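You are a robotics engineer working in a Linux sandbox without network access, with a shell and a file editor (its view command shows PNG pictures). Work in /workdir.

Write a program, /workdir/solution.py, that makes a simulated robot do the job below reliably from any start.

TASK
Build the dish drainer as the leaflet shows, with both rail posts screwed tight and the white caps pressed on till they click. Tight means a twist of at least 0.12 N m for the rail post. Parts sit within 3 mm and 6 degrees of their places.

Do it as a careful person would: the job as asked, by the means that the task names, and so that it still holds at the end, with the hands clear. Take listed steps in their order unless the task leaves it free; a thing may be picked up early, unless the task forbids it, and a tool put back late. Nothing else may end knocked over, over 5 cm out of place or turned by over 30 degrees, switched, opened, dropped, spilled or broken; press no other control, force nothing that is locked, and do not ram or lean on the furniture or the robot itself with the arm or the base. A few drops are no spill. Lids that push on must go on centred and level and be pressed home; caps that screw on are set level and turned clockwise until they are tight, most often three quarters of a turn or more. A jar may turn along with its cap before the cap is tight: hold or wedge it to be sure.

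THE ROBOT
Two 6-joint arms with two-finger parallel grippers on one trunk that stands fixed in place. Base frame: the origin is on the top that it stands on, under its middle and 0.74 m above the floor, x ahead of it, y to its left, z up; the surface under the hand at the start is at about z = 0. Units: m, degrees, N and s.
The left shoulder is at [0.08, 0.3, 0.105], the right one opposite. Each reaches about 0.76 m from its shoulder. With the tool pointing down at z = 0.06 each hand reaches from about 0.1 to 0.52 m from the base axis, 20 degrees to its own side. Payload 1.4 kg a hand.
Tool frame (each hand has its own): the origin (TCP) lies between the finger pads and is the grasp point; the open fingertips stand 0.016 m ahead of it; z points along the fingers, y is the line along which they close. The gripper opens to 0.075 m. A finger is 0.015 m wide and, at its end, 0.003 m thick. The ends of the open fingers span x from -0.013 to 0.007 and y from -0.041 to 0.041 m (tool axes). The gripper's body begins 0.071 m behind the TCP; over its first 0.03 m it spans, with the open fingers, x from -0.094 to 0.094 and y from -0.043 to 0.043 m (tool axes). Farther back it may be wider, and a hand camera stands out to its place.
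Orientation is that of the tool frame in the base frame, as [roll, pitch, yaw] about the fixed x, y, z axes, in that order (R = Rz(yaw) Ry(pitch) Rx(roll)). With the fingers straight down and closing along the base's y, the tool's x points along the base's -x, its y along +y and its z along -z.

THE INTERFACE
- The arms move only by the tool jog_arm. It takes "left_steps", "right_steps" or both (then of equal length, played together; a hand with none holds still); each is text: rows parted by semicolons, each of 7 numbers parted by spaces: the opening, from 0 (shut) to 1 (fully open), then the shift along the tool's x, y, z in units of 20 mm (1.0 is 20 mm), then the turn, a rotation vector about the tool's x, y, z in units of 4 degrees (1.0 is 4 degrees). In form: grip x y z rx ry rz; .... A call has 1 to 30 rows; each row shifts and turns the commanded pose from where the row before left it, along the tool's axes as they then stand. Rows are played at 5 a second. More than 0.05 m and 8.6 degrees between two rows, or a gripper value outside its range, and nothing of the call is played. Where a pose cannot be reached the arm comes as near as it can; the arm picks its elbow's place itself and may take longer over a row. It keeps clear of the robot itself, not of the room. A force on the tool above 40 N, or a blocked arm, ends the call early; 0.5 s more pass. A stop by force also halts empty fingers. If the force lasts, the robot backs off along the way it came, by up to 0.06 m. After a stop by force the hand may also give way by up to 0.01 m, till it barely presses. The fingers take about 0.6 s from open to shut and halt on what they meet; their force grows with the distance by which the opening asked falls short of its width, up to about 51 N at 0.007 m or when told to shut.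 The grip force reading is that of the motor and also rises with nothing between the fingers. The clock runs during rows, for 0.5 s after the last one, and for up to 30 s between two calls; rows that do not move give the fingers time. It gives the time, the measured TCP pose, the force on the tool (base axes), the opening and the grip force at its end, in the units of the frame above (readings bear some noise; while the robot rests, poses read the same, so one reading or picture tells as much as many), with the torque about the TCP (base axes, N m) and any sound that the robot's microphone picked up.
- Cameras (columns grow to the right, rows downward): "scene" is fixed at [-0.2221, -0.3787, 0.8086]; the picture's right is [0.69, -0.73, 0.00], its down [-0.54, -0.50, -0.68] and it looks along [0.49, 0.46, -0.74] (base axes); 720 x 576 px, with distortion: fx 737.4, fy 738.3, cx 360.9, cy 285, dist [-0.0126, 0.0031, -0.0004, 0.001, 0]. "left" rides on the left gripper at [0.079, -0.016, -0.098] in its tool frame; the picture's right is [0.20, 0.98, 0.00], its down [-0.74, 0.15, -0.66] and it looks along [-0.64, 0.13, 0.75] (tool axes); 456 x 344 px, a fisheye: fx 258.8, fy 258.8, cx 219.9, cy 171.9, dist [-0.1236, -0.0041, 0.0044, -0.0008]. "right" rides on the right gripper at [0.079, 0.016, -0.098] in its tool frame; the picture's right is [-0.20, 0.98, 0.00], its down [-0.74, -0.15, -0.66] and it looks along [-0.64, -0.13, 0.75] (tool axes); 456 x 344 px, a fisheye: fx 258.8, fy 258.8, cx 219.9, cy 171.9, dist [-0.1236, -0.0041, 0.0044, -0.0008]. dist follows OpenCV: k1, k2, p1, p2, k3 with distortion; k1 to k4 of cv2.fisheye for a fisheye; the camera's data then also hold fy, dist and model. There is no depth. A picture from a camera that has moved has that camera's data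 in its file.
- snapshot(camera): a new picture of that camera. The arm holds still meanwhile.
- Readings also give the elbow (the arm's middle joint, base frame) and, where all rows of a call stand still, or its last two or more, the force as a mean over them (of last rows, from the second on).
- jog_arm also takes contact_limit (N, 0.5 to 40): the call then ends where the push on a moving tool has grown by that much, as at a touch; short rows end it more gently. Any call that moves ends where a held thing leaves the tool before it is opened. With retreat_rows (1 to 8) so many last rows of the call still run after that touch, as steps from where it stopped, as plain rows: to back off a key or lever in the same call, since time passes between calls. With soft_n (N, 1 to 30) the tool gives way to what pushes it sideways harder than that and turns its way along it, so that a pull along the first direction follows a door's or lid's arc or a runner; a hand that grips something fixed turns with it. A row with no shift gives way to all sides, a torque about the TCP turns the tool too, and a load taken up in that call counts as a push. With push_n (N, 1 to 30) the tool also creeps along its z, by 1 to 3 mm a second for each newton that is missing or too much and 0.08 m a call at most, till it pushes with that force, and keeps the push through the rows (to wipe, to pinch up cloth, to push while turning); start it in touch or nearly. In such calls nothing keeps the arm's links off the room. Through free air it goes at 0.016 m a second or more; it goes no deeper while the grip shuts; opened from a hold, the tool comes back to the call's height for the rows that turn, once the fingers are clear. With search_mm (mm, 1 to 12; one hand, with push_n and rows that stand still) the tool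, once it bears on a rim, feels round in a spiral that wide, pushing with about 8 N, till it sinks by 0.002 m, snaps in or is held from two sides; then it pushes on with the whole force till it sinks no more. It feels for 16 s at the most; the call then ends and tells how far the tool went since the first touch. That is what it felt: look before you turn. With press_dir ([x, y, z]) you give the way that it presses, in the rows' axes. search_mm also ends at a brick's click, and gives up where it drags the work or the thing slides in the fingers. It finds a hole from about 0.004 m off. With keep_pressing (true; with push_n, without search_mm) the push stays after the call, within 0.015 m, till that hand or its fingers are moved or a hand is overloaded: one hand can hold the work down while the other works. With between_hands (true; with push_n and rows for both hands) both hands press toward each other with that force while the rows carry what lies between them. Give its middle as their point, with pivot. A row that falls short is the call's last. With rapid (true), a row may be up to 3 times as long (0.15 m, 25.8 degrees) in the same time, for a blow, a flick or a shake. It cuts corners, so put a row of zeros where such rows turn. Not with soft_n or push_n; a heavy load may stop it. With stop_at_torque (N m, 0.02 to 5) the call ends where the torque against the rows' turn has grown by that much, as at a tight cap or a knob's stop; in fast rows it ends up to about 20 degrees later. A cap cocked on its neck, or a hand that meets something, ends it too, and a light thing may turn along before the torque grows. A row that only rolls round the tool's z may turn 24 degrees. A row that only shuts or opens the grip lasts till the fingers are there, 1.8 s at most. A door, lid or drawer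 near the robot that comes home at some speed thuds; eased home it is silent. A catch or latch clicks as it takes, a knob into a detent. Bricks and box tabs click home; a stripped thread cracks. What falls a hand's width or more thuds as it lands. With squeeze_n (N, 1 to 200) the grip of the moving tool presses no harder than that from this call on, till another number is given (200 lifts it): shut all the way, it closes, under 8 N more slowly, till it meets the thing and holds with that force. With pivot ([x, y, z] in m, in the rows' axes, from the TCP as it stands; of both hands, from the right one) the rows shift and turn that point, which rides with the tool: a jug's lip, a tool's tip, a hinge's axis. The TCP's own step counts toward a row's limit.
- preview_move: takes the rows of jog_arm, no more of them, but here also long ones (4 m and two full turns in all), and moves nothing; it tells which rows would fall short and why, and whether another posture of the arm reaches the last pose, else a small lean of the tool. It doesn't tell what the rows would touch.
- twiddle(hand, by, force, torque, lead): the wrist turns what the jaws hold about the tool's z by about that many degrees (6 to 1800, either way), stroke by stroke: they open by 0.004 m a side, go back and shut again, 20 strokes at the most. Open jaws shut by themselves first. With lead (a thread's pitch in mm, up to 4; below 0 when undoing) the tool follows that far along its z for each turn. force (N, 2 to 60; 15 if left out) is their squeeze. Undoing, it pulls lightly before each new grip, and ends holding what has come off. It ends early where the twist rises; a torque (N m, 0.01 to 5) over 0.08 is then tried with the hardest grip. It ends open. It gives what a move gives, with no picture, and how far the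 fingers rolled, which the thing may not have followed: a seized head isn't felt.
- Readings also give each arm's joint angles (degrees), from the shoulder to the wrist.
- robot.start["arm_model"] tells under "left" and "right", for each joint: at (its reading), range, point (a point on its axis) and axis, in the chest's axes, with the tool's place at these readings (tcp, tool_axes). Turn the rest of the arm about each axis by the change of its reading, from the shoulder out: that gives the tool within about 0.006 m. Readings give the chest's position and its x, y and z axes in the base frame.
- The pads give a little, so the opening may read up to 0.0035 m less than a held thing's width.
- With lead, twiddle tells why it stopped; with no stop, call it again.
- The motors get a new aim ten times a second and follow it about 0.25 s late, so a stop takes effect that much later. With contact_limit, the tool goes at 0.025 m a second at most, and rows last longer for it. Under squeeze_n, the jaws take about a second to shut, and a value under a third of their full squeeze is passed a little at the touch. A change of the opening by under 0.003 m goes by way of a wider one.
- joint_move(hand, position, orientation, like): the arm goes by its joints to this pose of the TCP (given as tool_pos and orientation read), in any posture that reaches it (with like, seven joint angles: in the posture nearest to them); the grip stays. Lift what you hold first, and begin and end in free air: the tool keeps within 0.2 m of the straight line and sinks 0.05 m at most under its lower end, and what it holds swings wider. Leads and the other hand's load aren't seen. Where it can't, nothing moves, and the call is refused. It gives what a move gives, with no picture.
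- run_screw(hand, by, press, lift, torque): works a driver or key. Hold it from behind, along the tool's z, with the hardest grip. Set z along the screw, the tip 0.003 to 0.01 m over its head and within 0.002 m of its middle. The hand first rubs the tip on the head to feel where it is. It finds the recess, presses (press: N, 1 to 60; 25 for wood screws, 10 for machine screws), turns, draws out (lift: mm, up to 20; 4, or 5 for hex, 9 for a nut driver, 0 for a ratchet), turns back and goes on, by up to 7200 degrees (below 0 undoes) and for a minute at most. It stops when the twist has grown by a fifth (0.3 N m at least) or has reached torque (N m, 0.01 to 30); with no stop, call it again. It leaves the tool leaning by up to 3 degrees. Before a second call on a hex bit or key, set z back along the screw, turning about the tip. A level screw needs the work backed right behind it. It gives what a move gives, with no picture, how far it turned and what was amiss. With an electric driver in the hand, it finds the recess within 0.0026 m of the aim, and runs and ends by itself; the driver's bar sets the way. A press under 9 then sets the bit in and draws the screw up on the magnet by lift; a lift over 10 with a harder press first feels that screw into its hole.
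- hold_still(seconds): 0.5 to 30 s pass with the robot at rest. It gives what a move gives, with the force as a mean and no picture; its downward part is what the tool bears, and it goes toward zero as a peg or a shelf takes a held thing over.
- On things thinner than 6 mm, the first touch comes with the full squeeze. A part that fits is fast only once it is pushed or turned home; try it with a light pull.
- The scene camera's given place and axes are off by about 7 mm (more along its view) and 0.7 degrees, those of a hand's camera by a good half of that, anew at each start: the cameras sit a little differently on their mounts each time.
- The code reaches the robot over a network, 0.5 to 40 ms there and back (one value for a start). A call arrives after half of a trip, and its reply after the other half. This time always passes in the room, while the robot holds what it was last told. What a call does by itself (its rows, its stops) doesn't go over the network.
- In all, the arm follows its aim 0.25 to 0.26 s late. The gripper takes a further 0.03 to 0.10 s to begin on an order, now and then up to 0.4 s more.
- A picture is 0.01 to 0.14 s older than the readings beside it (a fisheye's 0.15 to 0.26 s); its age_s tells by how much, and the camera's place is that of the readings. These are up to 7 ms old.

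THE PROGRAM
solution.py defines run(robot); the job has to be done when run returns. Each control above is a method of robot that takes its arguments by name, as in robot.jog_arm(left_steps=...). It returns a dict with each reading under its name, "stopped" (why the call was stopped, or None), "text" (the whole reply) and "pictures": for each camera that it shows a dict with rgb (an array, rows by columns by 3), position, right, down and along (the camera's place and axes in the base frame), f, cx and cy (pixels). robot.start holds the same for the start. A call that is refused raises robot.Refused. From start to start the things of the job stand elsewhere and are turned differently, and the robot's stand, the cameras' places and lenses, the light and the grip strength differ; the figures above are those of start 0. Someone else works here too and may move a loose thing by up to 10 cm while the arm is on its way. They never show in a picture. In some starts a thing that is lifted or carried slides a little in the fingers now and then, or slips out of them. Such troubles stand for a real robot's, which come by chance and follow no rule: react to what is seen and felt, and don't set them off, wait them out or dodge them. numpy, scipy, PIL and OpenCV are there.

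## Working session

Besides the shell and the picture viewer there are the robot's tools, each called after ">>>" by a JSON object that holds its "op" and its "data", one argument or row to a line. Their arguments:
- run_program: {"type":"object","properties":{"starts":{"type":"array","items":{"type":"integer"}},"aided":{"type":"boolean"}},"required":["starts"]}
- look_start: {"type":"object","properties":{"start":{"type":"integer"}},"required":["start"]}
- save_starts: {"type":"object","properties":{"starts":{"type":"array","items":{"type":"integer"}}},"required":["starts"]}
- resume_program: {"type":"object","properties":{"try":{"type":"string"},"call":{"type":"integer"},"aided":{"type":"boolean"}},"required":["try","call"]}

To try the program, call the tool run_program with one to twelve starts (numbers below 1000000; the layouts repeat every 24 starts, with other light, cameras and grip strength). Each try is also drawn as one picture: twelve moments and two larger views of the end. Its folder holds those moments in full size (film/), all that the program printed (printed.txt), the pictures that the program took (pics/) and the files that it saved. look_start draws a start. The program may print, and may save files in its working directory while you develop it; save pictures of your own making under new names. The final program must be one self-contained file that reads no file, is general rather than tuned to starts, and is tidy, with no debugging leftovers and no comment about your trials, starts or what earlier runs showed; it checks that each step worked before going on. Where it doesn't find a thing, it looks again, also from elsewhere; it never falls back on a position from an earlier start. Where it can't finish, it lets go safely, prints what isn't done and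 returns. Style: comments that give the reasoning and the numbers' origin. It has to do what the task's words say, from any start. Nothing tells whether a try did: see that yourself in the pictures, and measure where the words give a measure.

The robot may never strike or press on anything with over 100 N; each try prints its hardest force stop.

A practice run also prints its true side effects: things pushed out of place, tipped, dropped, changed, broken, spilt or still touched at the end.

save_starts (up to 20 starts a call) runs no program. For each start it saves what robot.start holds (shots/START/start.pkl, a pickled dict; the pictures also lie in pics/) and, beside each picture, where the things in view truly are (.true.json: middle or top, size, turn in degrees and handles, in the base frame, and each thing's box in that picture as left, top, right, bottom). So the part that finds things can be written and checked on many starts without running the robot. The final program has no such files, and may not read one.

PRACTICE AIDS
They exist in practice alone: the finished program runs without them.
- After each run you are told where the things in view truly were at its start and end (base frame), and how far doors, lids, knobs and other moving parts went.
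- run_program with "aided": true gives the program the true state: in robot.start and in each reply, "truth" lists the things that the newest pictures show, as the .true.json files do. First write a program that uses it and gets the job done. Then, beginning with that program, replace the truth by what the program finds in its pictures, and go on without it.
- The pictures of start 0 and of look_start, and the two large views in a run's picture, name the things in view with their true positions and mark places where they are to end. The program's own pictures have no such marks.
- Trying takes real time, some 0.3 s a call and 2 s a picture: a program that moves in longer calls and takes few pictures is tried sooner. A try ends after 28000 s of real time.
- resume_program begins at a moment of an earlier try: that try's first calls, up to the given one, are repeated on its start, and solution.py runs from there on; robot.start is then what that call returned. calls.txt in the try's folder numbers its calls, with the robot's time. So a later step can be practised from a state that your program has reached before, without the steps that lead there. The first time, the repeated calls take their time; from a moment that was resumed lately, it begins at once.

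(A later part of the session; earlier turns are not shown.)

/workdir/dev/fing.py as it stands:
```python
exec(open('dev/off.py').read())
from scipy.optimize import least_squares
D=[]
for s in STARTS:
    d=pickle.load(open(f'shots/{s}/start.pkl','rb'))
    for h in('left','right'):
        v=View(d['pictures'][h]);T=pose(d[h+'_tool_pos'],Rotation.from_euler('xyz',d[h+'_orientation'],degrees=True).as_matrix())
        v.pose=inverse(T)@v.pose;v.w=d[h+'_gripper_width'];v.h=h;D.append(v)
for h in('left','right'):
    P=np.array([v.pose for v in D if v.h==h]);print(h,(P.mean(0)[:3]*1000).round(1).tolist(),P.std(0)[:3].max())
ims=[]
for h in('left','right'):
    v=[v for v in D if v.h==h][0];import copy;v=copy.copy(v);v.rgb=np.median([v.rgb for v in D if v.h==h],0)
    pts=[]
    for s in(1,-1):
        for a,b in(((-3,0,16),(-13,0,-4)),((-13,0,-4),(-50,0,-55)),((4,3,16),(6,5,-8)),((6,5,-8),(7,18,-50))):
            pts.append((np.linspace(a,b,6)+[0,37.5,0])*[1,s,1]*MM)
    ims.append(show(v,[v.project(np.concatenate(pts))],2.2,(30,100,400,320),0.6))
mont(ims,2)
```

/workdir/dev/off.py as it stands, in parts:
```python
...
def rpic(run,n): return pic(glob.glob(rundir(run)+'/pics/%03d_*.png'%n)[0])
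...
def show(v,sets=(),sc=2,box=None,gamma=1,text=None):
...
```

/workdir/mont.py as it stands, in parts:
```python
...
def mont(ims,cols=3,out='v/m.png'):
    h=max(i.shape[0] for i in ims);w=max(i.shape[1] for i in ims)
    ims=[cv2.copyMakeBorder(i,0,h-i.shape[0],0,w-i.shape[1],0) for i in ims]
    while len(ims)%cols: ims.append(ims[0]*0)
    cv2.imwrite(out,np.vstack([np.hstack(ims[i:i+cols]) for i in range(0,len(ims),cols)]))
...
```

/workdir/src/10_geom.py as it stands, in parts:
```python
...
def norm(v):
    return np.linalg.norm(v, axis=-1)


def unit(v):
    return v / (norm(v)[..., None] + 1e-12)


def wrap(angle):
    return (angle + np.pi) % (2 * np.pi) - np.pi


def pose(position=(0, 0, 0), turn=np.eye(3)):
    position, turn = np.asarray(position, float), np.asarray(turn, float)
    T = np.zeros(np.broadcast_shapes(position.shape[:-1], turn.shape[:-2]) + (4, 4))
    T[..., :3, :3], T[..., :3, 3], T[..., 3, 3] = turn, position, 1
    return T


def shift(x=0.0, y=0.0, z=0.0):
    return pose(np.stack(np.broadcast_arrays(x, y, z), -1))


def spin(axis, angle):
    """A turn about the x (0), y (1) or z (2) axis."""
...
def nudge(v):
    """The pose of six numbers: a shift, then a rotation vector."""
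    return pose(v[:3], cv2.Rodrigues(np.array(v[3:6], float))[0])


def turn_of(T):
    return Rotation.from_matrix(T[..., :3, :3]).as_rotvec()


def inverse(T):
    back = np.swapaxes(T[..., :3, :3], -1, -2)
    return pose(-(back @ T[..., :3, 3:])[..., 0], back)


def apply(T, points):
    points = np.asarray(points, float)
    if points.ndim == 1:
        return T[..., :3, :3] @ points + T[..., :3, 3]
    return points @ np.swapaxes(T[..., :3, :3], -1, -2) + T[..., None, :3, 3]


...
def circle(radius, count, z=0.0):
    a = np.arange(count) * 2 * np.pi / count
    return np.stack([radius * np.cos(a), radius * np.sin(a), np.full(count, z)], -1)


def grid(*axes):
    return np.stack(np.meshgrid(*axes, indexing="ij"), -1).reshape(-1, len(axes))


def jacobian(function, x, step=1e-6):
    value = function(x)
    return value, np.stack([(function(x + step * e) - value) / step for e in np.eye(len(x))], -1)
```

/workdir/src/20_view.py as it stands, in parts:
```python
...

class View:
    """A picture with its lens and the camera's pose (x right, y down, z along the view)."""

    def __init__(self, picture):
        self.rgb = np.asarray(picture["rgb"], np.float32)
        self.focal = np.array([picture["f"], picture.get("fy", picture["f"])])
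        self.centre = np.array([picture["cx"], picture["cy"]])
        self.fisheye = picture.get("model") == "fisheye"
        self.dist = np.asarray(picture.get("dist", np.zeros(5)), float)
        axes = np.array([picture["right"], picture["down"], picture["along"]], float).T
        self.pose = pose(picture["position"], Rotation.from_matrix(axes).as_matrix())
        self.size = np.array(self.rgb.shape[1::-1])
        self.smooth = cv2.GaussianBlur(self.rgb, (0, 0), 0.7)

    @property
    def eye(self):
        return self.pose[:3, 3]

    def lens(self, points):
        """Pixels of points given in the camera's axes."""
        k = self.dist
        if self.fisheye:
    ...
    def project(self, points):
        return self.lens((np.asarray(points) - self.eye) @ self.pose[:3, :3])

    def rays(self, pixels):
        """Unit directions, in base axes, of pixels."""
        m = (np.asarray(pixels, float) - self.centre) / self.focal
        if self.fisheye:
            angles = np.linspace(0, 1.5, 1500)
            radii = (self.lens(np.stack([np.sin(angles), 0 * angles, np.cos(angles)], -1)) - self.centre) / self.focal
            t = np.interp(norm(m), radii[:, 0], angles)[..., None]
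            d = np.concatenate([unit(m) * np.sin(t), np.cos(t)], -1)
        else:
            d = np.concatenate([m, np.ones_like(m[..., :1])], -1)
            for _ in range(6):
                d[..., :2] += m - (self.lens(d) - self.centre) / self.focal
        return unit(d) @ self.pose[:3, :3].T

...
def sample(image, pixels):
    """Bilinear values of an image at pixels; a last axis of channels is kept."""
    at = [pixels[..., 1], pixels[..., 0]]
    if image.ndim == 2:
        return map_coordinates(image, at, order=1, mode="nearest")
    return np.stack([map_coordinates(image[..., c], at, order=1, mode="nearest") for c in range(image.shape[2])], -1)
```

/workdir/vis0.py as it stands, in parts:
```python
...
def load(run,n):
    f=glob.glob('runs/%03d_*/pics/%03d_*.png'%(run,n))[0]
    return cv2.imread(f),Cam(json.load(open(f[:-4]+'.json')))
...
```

View /workdir/v/m.png

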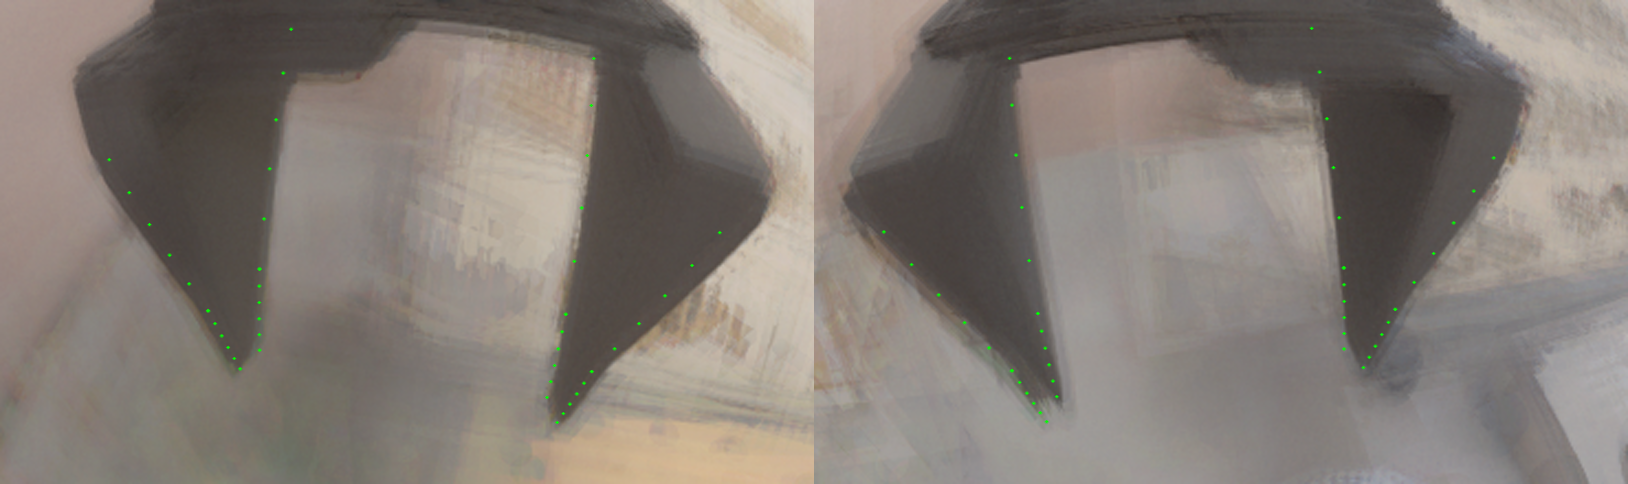

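```bash
cd /workdir; cat >> src/20_view.py <<'EOF'


def edge_normals(view, points, tangents, outward):
    """Pixels of outline points, and the picture's unit normals that point off the thing."""
    pixels = view.project(points)
    along = unit(view.project(points + 1e-4 * tangents) - pixels)
    normals = np.stack([along[..., 1], -along[..., 0]], -1)
    side = ((view.project(points + 1e-4 * outward) - pixels) * normals).sum(-1)
    return pixels, normals * np.where(side < 0, -1, 1)[..., None]


def find_edges(view, pixels, normals, reach, likeness):
    """The offset along each normal of the best colour edge near by, and a weight from 0 to 1 for it.

    likeness is an image that is high on the thing; only edges at which it falls outward count.
    """
    steps = np.arange(-reach - 1.5, reach + 1.51, 0.5)
    line = pixels[:, None] + steps[:, None] * normals[:, None]
    colour = sample(view.smooth, line)
    slope = norm(colour[:, 2:] - colour[:, :-2])
    before, peak, after = slope[:, :-2], slope[:, 1:-1], slope[:, 2:]
    steps, line = steps[2:-2], line[:, 2:-2]
    merit = np.where((peak >= before) & (peak > after) & (peak > 3), peak / (peak + 15), 0)
    if likeness is not None:
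        fall = sample(likeness, line - 2 * normals[:, None]) - sample(likeness, line + 2 * normals[:, None])
        merit = merit * np.clip(fall / 0.15, 0, 1)
    rows, best = np.arange(len(pixels)), (merit * np.exp(-(steps / reach) ** 2)).argmax(1)
    before, peak, after = before[rows, best], peak[rows, best], after[rows, best]
    offset = steps[best] + np.clip(0.25 * (after - before) / np.maximum(2 * peak - before - after, 1e-6), -0.5, 0.5)
    return offset, merit[rows, best]
EOF
cat >> dev/fing.py <<'EOF'
# vertices (x, y outward from the pad face, z): far inner edge from root to tip, tip, near outer edge from tip to root
V0=np.array([(-46,0,-50),(-13,0,-4),(-3,0,15),(4,0,16),(4,3,16),(6,6,-8),(7,20,-46),(7,20,-58)],float)
SEG=[(0,1,8),(1,2,5),(2,3,2),(3,4,1),(4,5,6),(5,6,8),(6,7,3)]
def outline(V,w):
    P=[];T=[];O=[]
    for s in(1,-1):
        W=(V*MM+[0,w/2,0])*[1,s,1];c=(np.array([-4,4,-15])*MM+[0,w/2,0])*[1,s,1]
        for a,b,n in SEG:
            p=W[a]+(W[b]-W[a])*((np.arange(n)+1)/(n+1))[:,None];P.append(p);T.append(np.tile(unit(W[b]-W[a]),(n,1)));O.append(unit(p-c))
    return [np.concatenate(a) for a in(P,T,O)]
for v in D:
    v.dark=-np.log(v.smooth.max(2)+10);v.base=v.pose.copy()
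    P,T,O=outline(V0,v.w);px,nr=edge_normals(v,P,T,O)
    G=grid(*[np.arange(-8,8.1,1)*MM]*3);q=v.project(P-G[:,None])
    sc=np.clip(sample(v.dark,q-2.5*nr)-sample(v.dark,q+2.5*nr),-.3,.6).sum(1)
    v.x=np.r_[G[sc.argmax()]/MM,0,0,0]
sc6=np.array([MM]*3+[DEG]*3)
def setp(v,x): v.pose=pose(v.base[:3,3]+x[:3]*MM,nudge(x*sc6)[:3,:3]@v.base[:3,:3])
V=V0.copy()
from scipy.sparse import lil_matrix
for reach in(5,3,2,1.5):
    for v in D:
        setp(v,v.x);px,v.nr=edge_normals(v,*outline(V,v.w));o,v.wt=find_edges(v,px,v.nr,reach,v.dark);v.t=px+o[:,None]*v.nr
    for it in range(4):
        n=24+6*len(D);A=np.zeros((n,n));b=np.zeros(n);R=[]
        for i,v in enumerate(D):
            def f(z):
                setp(v,z[24:]);return ((v.project(outline(z[:24].reshape(8,3),v.w)[0])-v.t)*v.nr).sum(1)
            r,J=jacobian(f,np.r_[V.ravel(),v.x],1e-3);w=v.wt/(1+(r/(0.15*reach))**2)/0.3**2;ix=np.r_[:24,24+6*i:30+6*i]
            A[np.ix_(ix,ix)]+=J.T@(w[:,None]*J);b[ix]-=J.T@(w*r);R.append(np.where(v.wt>.3,r,np.nan))
        sg=np.r_[np.array([(5,.05,1)]*4+[(2,3,2)]*4).ravel(),np.tile([2.3]*3+[.25]*3,len(D))];z=np.r_[(V-V0).ravel(),np.concatenate([v.x for v in D])]
        d=np.linalg.solve(A+np.diag(sg**-2),b-z/sg**2);V+=d[:24].reshape(8,3)
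        for i,v in enumerate(D): v.x=v.x+d[24+6*i:30+6*i]
    print(reach,np.nanmedian(np.abs(R)))
print(V.round(1).tolist());X=np.array([v.x for v in D]);print(X[:6],X[::2].mean(0),X[1::2].mean(0),X.std(0),np.abs(X).max(0))
print(np.nanmedian(R[::2],0).reshape(2,-1).round(1));print(np.nanmedian(R[1::2],0).reshape(2,-1).round(1))
mont([show(v,[v.project(outline(V,v.w)[0])],2,(30,100,400,320),0.6) for v in D[:4]],2)
EOF
python3 dev/fing.py
```

```text
left [[203.0, -738.4, -643.1, 78.6], [979.2, 153.0, 133.5, -16.3], [-0.2, -656.8, 754.0, -98.3]] 0.0010505605791279427
right [[-202.7, -738.5, -643.1, 78.7], [979.2, -152.8, -133.1, 16.2], [0.0, -656.7, 754.1, -98.3]] 0.001024198168372829
5 0.15500428366971877
3 0.12569434285290293
2 0.14621675142247081
1.5 0.14274709594831078
[[-50.0, 0.3, -48.1], [-17.9, -0.1, -2.0], [-4.3, -0.2, 14.0], [-0.0, 0.0, 14.0], [7.3, 1.4, 16.3], [8.7, 6.1, -16.0], [10.0, 19.3, -51.1], [6.4, 23.7, -54.1]]
[[-4.55  2.39 -0.72  0.19 -0.09 -0.32]
 [ 1.95  3.91 -3.55 -0.32  0.18  0.04]
 [ 2.82 -2.62 -4.3   0.33 -0.2  -0.19]
 [-4.03 -1.38  3.11 -0.38 -0.05  0.14]
 [-0.95  0.82 -1.09  0.18  0.03 -0.19]
 [-5.93  2.86  6.6  -0.66 -0.06  0.23]] [-1.23  0.54  1.03  0.25  0.01 -0.27] [ 0.86  0.18 -0.72 -0.4  -0.02  0.21] [3.8  2.35 3.66 0.4  0.17 0.26] [8.64 5.62 7.98 0.85 0.35 0.46]
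[[-0.8 -0.5 -0.4 -0.3 -0.2  0.1 -0.   0.2 -0.  -0.   0.   0.1  0.   0.   0.1  0.6 -0.1 -0.1 -0.1 -0.   0.   0.1 -0.1 -0.1 -0.1  0.  -0.  -0.  -0.   0.  -0.  -0.   0.1]
 [ 0.7  0.7  0.5  0.4  0.3  0.2  0.1 -0.1 -0.3 -0.3 -0.2 -0.1 -0.1 -0.1 -0.1  0.3  0.4 -0.   0.  -0.  -0.  -0.   0.1  0.1  0.  -0.  -0.   0.1  0.1 -0.  -0.  -0.  -0.1]]
[[ 0.6  0.5  0.3  0.2  0.1 -0.1 -0.1 -0.3 -0.4 -0.3 -0.3 -0.3 -0.1 -0.   0.1  0.2  0.5 -0.1 -0.1 -0.1 -0.1 -0.1  0.   0.   0.   0.  -0.  -0.  -0.1  0.  -0.  -0.   0. ]
 [-0.6 -0.2 -0.2 -0.1  0.  -0.   0.1  0.1  0.   0.1  0.2  0.1  0.1  0.  -0.   0.   0.1  0.   0.   0.1  0.2  0.2 -0.1 -0.1 -0.1  0.  -0.   0.  -0.  -0.   0.   0.1  0.2]]
```

View /workdir/v/m.png

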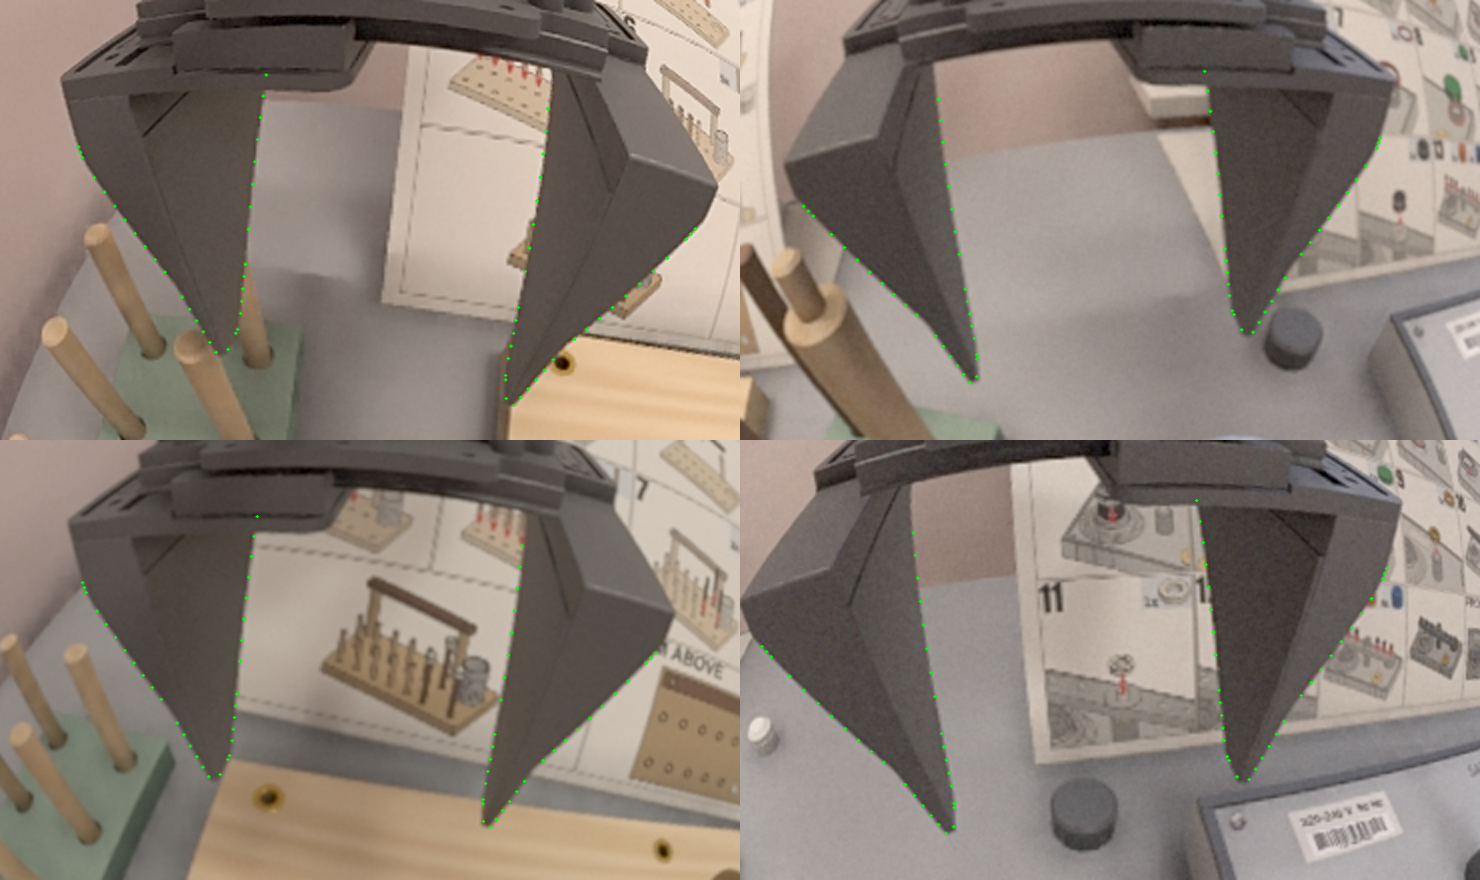

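```bash
cd /workdir; sed -i 's/\[(5,.05,1)\]\*4+/[(9,2,1)]*2+[(3,.5,1)]*2+/; s/for reach in(5,3,2,1.5)/for reach in(5,3,3,2,2,1.5)/; s/\[2.3\]\*3+\[.25\]\*3/[3.5,2.3,3.5]+[.25]*3/; s/^V0=.*/V0=np.array([(-44,0,-44),(-13,0,-2),(-3,0,15),(4,0,16),(4,3,16),(6,6,-12),(7,20,-48),(7,20,-58)],float)/' dev/fing.py; python3 dev/fing.py
```

```text
left [[203.0, -738.4, -643.1, 78.6], [979.2, 153.0, 133.5, -16.3], [-0.2, -656.8, 754.0, -98.3]] 0.0010505605791279427
right [[-202.7, -738.5, -643.1, 78.7], [979.2, -152.8, -133.1, 16.2], [0.0, -656.7, 754.1, -98.3]] 0.001024198168372829
5 0.12844306229572433
3 0.10429239459306061
3 0.11686907029309826
2 0.10255104830255601
2 0.09820256685903003
1.5 0.09607046778876036
[[-56.4, 2.6, -43.8], [-17.2, -0.1, -0.9], [-4.2, -0.2, 13.8], [5.2, -0.0, 14.2], [7.0, 2.1, 14.7], [7.1, 7.1, -13.5], [7.1, 21.6, -48.5], [4.1, 25.8, -52.2]]
[[-4.65  2.17 -0.82 -0.02 -0.   -0.13]
 [ 2.31  3.99 -3.43 -0.04  0.14 -0.33]
 [ 3.2  -2.61 -4.36  0.03 -0.2   0.23]
 [-3.94 -1.07  3.24 -0.09 -0.06 -0.04]
 [-0.6   0.77 -1.18 -0.07 -0.05  0.14]
 [-5.97  3.14  6.82 -0.33  0.04 -0.05]] [-1.15  0.15  1.16 -0.06  0.03 -0.09] [ 1.1   0.37 -0.61 -0.13 -0.03 -0.06] [3.96 2.39 3.72 0.21 0.17 0.15] [9.19 5.5  8.16 0.58 0.35 0.33]
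[[-0.1 -0.1 -0.1  0.  -0.1  0.  -0.1 -0.  -0.  -0.2 -0.  -0.1  0.   0.   0.   0.1 -0.1  0.  -0.  -0.  -0.  -0.  -0.  -0.  -0.   0.  -0.1 -0.   0.  -0.  -0.  -0.1  0. ]
 [-0.   0.1  0.1  0.1  0.1  0.1  0.1  0.   0.  -0.   0.  -0.   0.  -0.1 -0.1  0.   0.1  0.   0.   0.   0.1  0.   0.1  0.   0.  -0.   0.   0.1  0.1 -0.   0.  -0.  -0. ]]
[[-0.  -0.1 -0.  -0.1 -0.1 -0.1 -0.  -0.  -0.1  0.  -0.   0.   0.1 -0.   0.1  0.  -0.   0.  -0.  -0.  -0.  -0.1 -0.  -0.  -0.  -0.  -0.   0.  -0.   0.  -0.  -0.  -0. ]
 [-0.1  0.1  0.1 -0.   0.1  0.   0.1  0.1 -0.   0.   0.  -0.   0.   0.  -0.  -0.1  0.2 -0.   0.   0.1  0.1  0.  -0.  -0.   0.   0.   0.   0.  -0.   0.   0.   0.1  0.2]]
```

```bash
cd /workdir
cat >> src/20_view.py <<'EOF'


def fit_edges(view, outline, spread, likeness, reaches=(5, 3, 2, 1.5), start=None, usable=None):
    """Fits the numbers x of outline(x) -> (points, tangents, outward) to the picture's edges.

    spread is how far each number may be from zero. Gives x, what the edges alone tell about x
    (an information matrix), and for each usable outline point whether an edge confirms it.
    """
    x = np.zeros(len(spread)) if start is None else np.array(start, float)
    prior = np.diag(np.asarray(spread, float) ** -2)
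    for reach in reaches:
        points, tangents, outward = outline(x)
        pixels, normals = edge_normals(view, points, tangents, outward)
        seen = view.shows(pixels) if usable is None else view.shows(pixels) & usable(points)
        offset, merit = find_edges(view, pixels, normals, reach, likeness)
        edges, merit = pixels + offset[:, None] * normals, merit * seen
        miss, J = jacobian(lambda y: ((view.project(outline(y)[0]) - edges) * normals).sum(1), x)
        step = np.zeros(len(x))
        for width in (reach, 0.5 * reach, 0.25 * reach, 0.25 * reach):
            weight = merit / (1 + ((miss + J @ step) / width) ** 2) ** 2 / EDGE_NOISE ** 2
            information = J.T @ (weight[:, None] * J)
            step = -np.linalg.solve(information + prior, J.T @ (weight * miss) + prior @ x)
        x = x + step
    return x, information, ((np.abs(miss + J @ step) < 1.0) & (merit > 0.15))[seen]


def best_shift(view, outline, shifts, likeness, usable=None):
    """Of several shifts of an outline, the one that has the thing inside it and something else outside."""
    points, tangents, outward = outline
    normals = edge_normals(view, points, tangents, outward)[1]
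    pixels = view.project(points + shifts[:, None])
    fall = sample(likeness, pixels - 2 * normals) - sample(likeness, pixels + 2 * normals)
    seen = view.shows(pixels) if usable is None else view.shows(pixels) & usable(points)
    return shifts[(np.clip(fall, -0.3, 0.6) * seen).sum(1).argmax()]
EOF
python3 - <<'EOF'
s=open('src/20_view.py').read()
s=s.replace('''        self.smooth = cv2.GaussianBlur(self.rgb, (0, 0), 0.7)
''','''        self.smooth = cv2.GaussianBlur(self.rgb, (0, 0), 0.7)
        self.arm = None
        # Where the room shows: off the border and, for a fisheye, inside its image circle.
        self.open = np.zeros(self.rgb.shape[:2], np.uint8)
        self.open[3:-3, 3:-3] = 1
        if self.fisheye:
            rows, columns = np.indices(self.open.shape)
            self.open[np.hypot(columns - self.centre[0], rows - self.centre[1]) > 0.89 * self.focal[0]] = 0
''')
s=s.replace('''    def rays(self''','''    def shows(self, pixels):
        at = np.clip(np.round(pixels), 0, self.size - 1).astype(int)
        return self.open[at[..., 1], at[..., 0]] > 0

    def rays(self''')
s=s.replace('''class View:''','''EDGE_NOISE = 0.5    # px; edges scatter by 0.1 to 0.2 px, but neighbouring ones err together


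class View:''')
open('src/20_view.py','w').write(s)
EOF
cat > src/30_arm.py <<'EOF'


# ---------------------------------------------------------------- the arms
# Joints here: azimuth, shoulder, elbow, wrist pitch, side tilt (0 when straight), roll.

DOWN = pose(turn=np.diag([-1.0, 1.0, -1.0]))
MAX_OPENING = 75 * MM
# How far a joint's aim may lie off before it overcomes its friction and moves.
DEAD_BAND = np.array([0.45, 1.2, 1.3, 1.3, 1.2, 1.2]) * DEG
# One finger's edges in mm (tool x, distance from its pad's face, tool z), fitted to hand camera pictures:
# down the sloping far side, round the tip, and up the outside of the straight near side.
FINGER = np.array([(-56.4, 2.6, -43.8), (-17.2, -0.1, -0.9), (-4.2, -0.2, 13.8), (5.2, 0.0, 14.2),
                   (7.0, 2.1, 14.7), (7.1, 7.1, -13.5), (7.1, 21.6, -48.5), (4.1, 25.8, -52.2)]) * MM
FINGER_SAMPLES = (8, 5, 2, 1, 6, 8, 3)
# What makes the true hand differ from the one that is read, with the likely size of each: joint zeros,
# sag of four joints under gravity, link lengths, the foot's place and lean, the hand's place and lean.
ERROR_SPREAD = np.r_[np.array([1, 1.5, 1.5, 2.5, 2.5, 2.5]) * DEG, [1.0 * DEG] * 4, [2 * MM] * 3,
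                     [6 * MM] * 3, [0.7 * DEG] * 2, [1 * MM] * 3, [0.25 * DEG] * 2]


def tool_pose(position, azimuth, pitch):
    """The hand pointing down, then pitched so that its fingers point toward the azimuth; the jaws stay level."""
    return pose(position) @ spin(2, azimuth) @ spin(1, -np.asarray(pitch)) @ DOWN


def finger_outline(opening):
    points, tangents, outward = [], [], []
    for side in (1, -1):
        corners = (FINGER + [0, opening / 2, 0]) * [1, side, 1]
        middle = np.array([-4 * MM, side * (opening / 2 + 4 * MM), -15 * MM])
        for a, b, count in zip(corners, corners[1:], FINGER_SAMPLES):
            points.append(np.linspace(a, b, count + 2)[1:-1])
            tangents.append(np.tile(unit(b - a), (count, 1)))
            outward.append(unit(points[-1] - middle))
    return np.concatenate(points), np.concatenate(tangents), np.concatenate(outward)


class Arm:
    """One arm: its geometry, its calibration, and the calls that move it."""

    def __init__(self, robot, side):
        self.robot, self.side = robot, side
        model = robot.start["arm_model"][side]
        points = np.array(model["point"]) + robot.start["chest position"]
        at, ranges = np.array(model["at"]) * DEG, np.array(model["range"]) * DEG
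        self.foot = np.r_[points[0, :2], 0.0]
        self.shoulder = shift(norm((points[1] - points[0])[:2]), 0, points[1, 2])
        upper, fore = points[3] - points[1], points[4] - points[3]
        tilt_axis = np.array(model["axis"][5])
        wrist = points[5] + tilt_axis * (tilt_axis @ (points[4] - points[5]))
        self.lengths = np.array([norm(upper), norm(fore), norm(wrist - points[4])])
        self.elbow_bend = np.arccos(unit(fore)[2]) - at[1] - at[3]
        self.reach = pose(np.array(model["tool_axes"]) @ (model["tcp"] - wrist + robot.start["chest position"]))
        self.limits = np.array([np.sort(ranges[0] * model["axis"][0][2]), ranges[1], ranges[3], ranges[4],
                                ranges[5] - np.pi / 2, ranges[6]])
        self.error = np.zeros(len(ERROR_SPREAD))
        self.note(robot.start)
        self.mount = inverse(self.read) @ View(robot.start["pictures"][side]).pose
        self.aim, self.opening = self.q.copy(), MAX_OPENING
        self.held = None

    def frames(self, q, longer=np.zeros(3)):
        """Poses of the shoulder, elbow, wrist pitch joint, wrist centre and tool."""
        q, (upper, fore, hand) = np.moveaxis(np.asarray(q), -1, 0), self.lengths + longer
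        shoulder = pose(self.foot) @ spin(2, q[0]) @ self.shoulder @ spin(1, q[1])
        elbow = shoulder @ shift(z=upper) @ spin(1, q[2] + self.elbow_bend)
        knuckle = elbow @ shift(z=fore) @ spin(1, q[3] - self.elbow_bend - np.pi)
        wrist = knuckle @ shift(z=-hand)
        return shoulder, elbow, knuckle, wrist, wrist @ spin(0, q[4]) @ spin(2, q[5]) @ DOWN @ self.reach

    def solve(self, T):
        """The joints at which the tool reads T; not-a-number where that is out of reach."""
        W = T @ inverse(self.reach) @ DOWN
        centre = W[..., :3, 3] - self.foot
        azimuth = np.arctan2(centre[..., 1], centre[..., 0])
        R = spin(2, -azimuth) @ W
        lean = np.arctan2(R[..., 0, 2], R[..., 2, 2])
        tilt, roll = -np.arcsin(np.clip(R[..., 1, 2], -1, 1)), np.arctan2(R[..., 1, 0], R[..., 1, 1])
        upper, fore, hand = self.lengths
        out = norm(centre[..., :2]) + hand * np.sin(lean) - self.shoulder[0, 3]
        up = centre[..., 2] + hand * np.cos(lean) - self.shoulder[2, 3]
        cosine = (out ** 2 + up ** 2 - upper ** 2 - fore ** 2) / (2 * upper * fore)
        bend = np.arccos(np.where(np.abs(cosine) < 1, cosine, np.nan))
        shoulder = np.arctan2(out, up) - np.arctan2(fore * np.sin(bend), upper + fore * np.cos(bend))
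        elbow = bend - self.elbow_bend
        return np.stack([azimuth, shoulder, elbow, wrap(lean + np.pi - shoulder - elbow), tilt, roll], -1)

    def true_pose(self, q, error=None):
        """Where the tool really is when the joints read q."""
        e = self.error if error is None else error
        shoulder, elbow, knuckle, wrist, tool = self.frames(q)
        weight = apply(tool, np.array([-0.04, 0, -0.1]))
        sag = np.zeros(np.shape(q))
        for joint, frame, axis, span in ((1, shoulder, 1, 0.3), (2, elbow, 1, 0.3), (3, knuckle, 1, 0.1),
                                         (4, wrist, 0, 0.06)):
            lever = np.cross(weight - frame[..., :3, 3], -EZ)
            sag[..., joint] = e[5 + joint] * (lever * frame[..., :3, axis]).sum(-1) / span
        stand = pose(self.foot) @ nudge(np.r_[e[13:18], 0]) @ pose(-self.foot)
        return stand @ self.frames(q + e[:6] + sag, e[10:13])[-1] @ nudge(np.r_[e[18:23], 0])

    def joints_for(self, T):
        """The joint readings that put the tool really at T."""
        wanted = T
        for _ in range(4):
            q = self.solve(wanted)
            wanted = wanted @ inverse(self.true_pose(q)) @ T
        return self.solve(wanted)

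    def room(self, q):
        """The angle left to the nearest joint limit; very negative out of reach."""
        return np.nan_to_num(np.minimum(q - self.limits[:, 0], self.limits[:, 1] - q).min(-1), nan=-9.0)

    def rates(self, q, point=np.zeros(3)):
        """How a point that rides with the tool shifts (three rows) and turns (three rows) with each joint."""
        T = self.frames(q + 1e-5 * np.eye(7, 6, -1))[-1]
        places = apply(T, point)
        return np.r_[(places[1:] - places[0]).T, turn_of(T[1:] @ inverse(T[0])).T] / 1e-5

    @property
    def tool(self):
        return self.true_pose(self.q)

    def note(self, reply):
        turn = Rotation.from_euler("xyz", reply[self.side + "_orientation"], degrees=True).as_matrix()
        self.read = pose(reply[self.side + "_tool_pos"], turn)
        self.q = self.solve(self.read)
        self.width = reply[self.side + "_gripper_width"]
        self.force = np.array(reply[self.side + "_ft_force"])
        self.reply = reply
        return reply

    def rows(self, path, opening=None):
        """The jog rows that lead the aim through these joint angles, one row for each unless it is too long."""
        if opening is not None:
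            self.opening = opening
        rows = []
        for q in path:
            step = inverse(self.frames(self.aim)[-1]) @ self.frames(q)[-1]
            count = int(max(norm(step[:3, 3]) / 0.04, norm(turn_of(step)) / (8 * DEG))) + 1
            T = self.frames(np.linspace(self.aim, q, count + 1))[-1]
            for step in inverse(T[:-1]) @ T[1:]:
                numbers = np.r_[self.opening / MAX_OPENING, step[:3, 3] / 0.02, turn_of(step) / (4 * DEG)]
                rows.append(" ".join(f"{n:.5f}" for n in numbers))
            self.aim = np.array(q)
        return rows

    def jog(self, rows, **options):
        for first in range(0, len(rows), 30):
            steps = {self.side + "_steps": ";".join(rows[first:first + 30])}
            if self.note(self.robot.jog_arm(**steps, **options))["stopped"]:
                break
        return self.reply

    def anchor(self, q):
        """Goes to joint angles by an absolute move; rows are relative, so only this makes the aim known."""
        T = self.frames(q)[-1]
        angles = Rotation.from_matrix(T[:3, :3]).as_euler("xyz", degrees=True)
        self.note(self.robot.joint_move(hand=self.side, position=T[:3, 3].tolist(), orientation=angles.tolist()))
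        self.aim = np.array(q)

    def view(self, picture):
        """A picture of this hand's camera with the calibrated pose, and with the gripper blanked out."""
        view = View(picture)
        view.arm, view.q, view.pose = self, self.q, self.mount
        for side in (1, -1):
            rim = (np.r_[FINGER, [(0.007, 0.028, -0.075), (-0.08, 0, -0.075)]] + [0, self.width / 2, 0]) * [1, side, 1]
            pad = np.array([(0.007, 0, 0.014), (0.007, 0, -0.075)]) + [0, side * self.width / 2, 0]
            for corners in (rim, np.r_[pad, rim[[8, 7, 6, 5, 4]]], np.r_[pad, rim[[9, 0, 1, 2]]]):
                edge = np.linspace(corners, np.roll(corners, -1, 0), 6, axis=1).reshape(-1, 3)
                polygon = [np.round(view.project(edge)).astype(np.int32)]
                cv2.polylines(cv2.fillPoly(view.open, polygon, 0), polygon, True, 0, 5)
        body = view.project(np.linspace((0.007, -0.075, -0.059), (0.007, 0.075, -0.059), 20))
        cv2.fillPoly(view.open, [np.r_[body, body[[-1, 0]] + [0, 400]].astype(np.int32)], 0)
        view.pose = self.tool @ self.mount
        return view

    def look(self):
        return self.view(self.robot.snapshot(camera=self.side)["pictures"][self.side])

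    def find_mount(self, picture):
        """Finds how the camera really sits on the hand, from where the fingers show in its picture."""
        view = View(picture)
        view.pose = inverse(self.read) @ view.pose
        dark = -np.log(view.smooth.max(2) + 10)
        points, tangents, outward = finger_outline(self.width)

        def moved(x):
            return pose(view.eye) @ nudge(x) @ pose(-view.eye)

        start = best_shift(view, (points, tangents, outward), grid(*[np.arange(-12, 12.1, 1.2) * MM] * 3), dark)
        x, _, hits = fit_edges(view, lambda x: (apply(moved(x), points), tangents, outward),
                               [4 * MM] * 3 + [0.25 * DEG] * 3, dark, (3, 2, 1.5), np.r_[start, 0, 0, 0])
        if hits.mean() > 0.7:
            self.mount = inverse(moved(x)) @ view.pose
        return hits.mean() > 0.7
EOF
cat > /tmp/t.py <<'EOF'
exec(open('dev/off.py').read())
class R: pass
for s in (0,5,13):
    r=R();r.start=pickle.load(open(f'shots/{s}/start.pkl','rb'))
    for h in('left','right'):
        a=Arm(r,h);m=a.mount.copy();t=time.time();ok=a.find_mount(r.start['pictures'][h])
        print(a.q/DEG,r.start[h+'_joint angles'],np.abs(a.frames(a.q)[-1]-a.read).max()<1e-9,a.lengths*1000,a.reach[:3,3]*1000,ok,(a.mount-m)[:3,3]*1000,round(time.time()-t,2))
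r.start=pickle.load(open(f'shots/0/start.pkl','rb'));a=Arm(r,'left');a.find_mount(r.start['pictures']['left'])
L=pickle.load(open('runs/006_start0/log.pkl','rb'));E=[]
for l in L:
    if l[0]=='jog_arm': a.note(l[2]);j=np.array(l[2]['left_joint angles']);E.append(a.q/DEG-[-j[0],j[1],j[3],j[4],j[5]-90,j[6]])
print(np.mean(E,0),np.std(E,0))
ims=[]
for n,w in((14,.0751),(47,.0299),(45,0)):
    a.width=w;m=a.mount.copy();print(a.find_mount(rpic(3,n)),(a.mount-m)[:3,3]*1000,(inverse(a.mount)-inverse(m))[:3,3]*1000);a.mount=m
    v=a.view(rpic(3,n));v.rgb[...,1]+=(1-v.open)*40.;ims.append(show(v,sc=1))
mont(ims,3)
EOF
python3 /tmp/t.py
```

```text
[-0.48 24.78 75.93 79.69 -0.71  0.78] [0.5, 24.8, 0.0, 75.9, 79.7, 89.3, 0.7] True [264.03 252.26  74.01] [ 44.    -0.06 166.25] True [-4.57  2.35 -0.98] 0.16
[ 0.59 25.39 73.48 81.62  0.71 -0.89] [0.6, 25.4, 0.0, 73.6, 81.6, 89.3, 0.9] True [264.05 252.21  73.96] [ 44.01  -0.02 166.35] True [ 2.28  4.39 -3.36] 0.11
[-0.58 24.7  76.11 79.28 -0.7   0.68] [0.6, 24.7, 0.0, 76.1, 79.3, 89.3, 0.7] True [264.   252.26  74.03] [ 44.02   0.06 166.27] True [-2.11  2.13  3.87] 0.11
[ 0.56 25.3  73.69 81.6   0.71 -0.76] [0.6, 25.3, 0.0, 73.7, 81.6, 89.3, 0.8] True [264.06 252.29  74.02] [ 44.06   0.03 166.24] True [ 0.88 -3.96 -0.75] 0.11
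[-0.5  24.77 75.88 79.65 -0.8   0.7 ] [0.5, 24.7, 0.0, 75.9, 79.6, 89.2, 0.7] True [264.04 252.28  74.02] [ 44.07  -0.01 166.31] True [-5.09 -0.65  1.79] 0.1
[-16.53  24.32  74.94  81.26   0.37  15.93] [-16.6, 24.3, 0.0, 75.0, 81.2, 89.6, -16.0] True [263.97 252.31  73.96] [ 43.97  -0.02 166.34] True [-1.03  3.98  1.77] 0.11
[ 0.02 -0.01 -0.03  0.04 -0.01 -0.02] [0.04 0.05 0.06 0.05 0.04 0.05]
False [0. 0. 0.] [0. 0. 0.]
False [0. 0. 0.] [0. 0. 0.]
False [0. 0. 0.] [0. 0. 0.]
```

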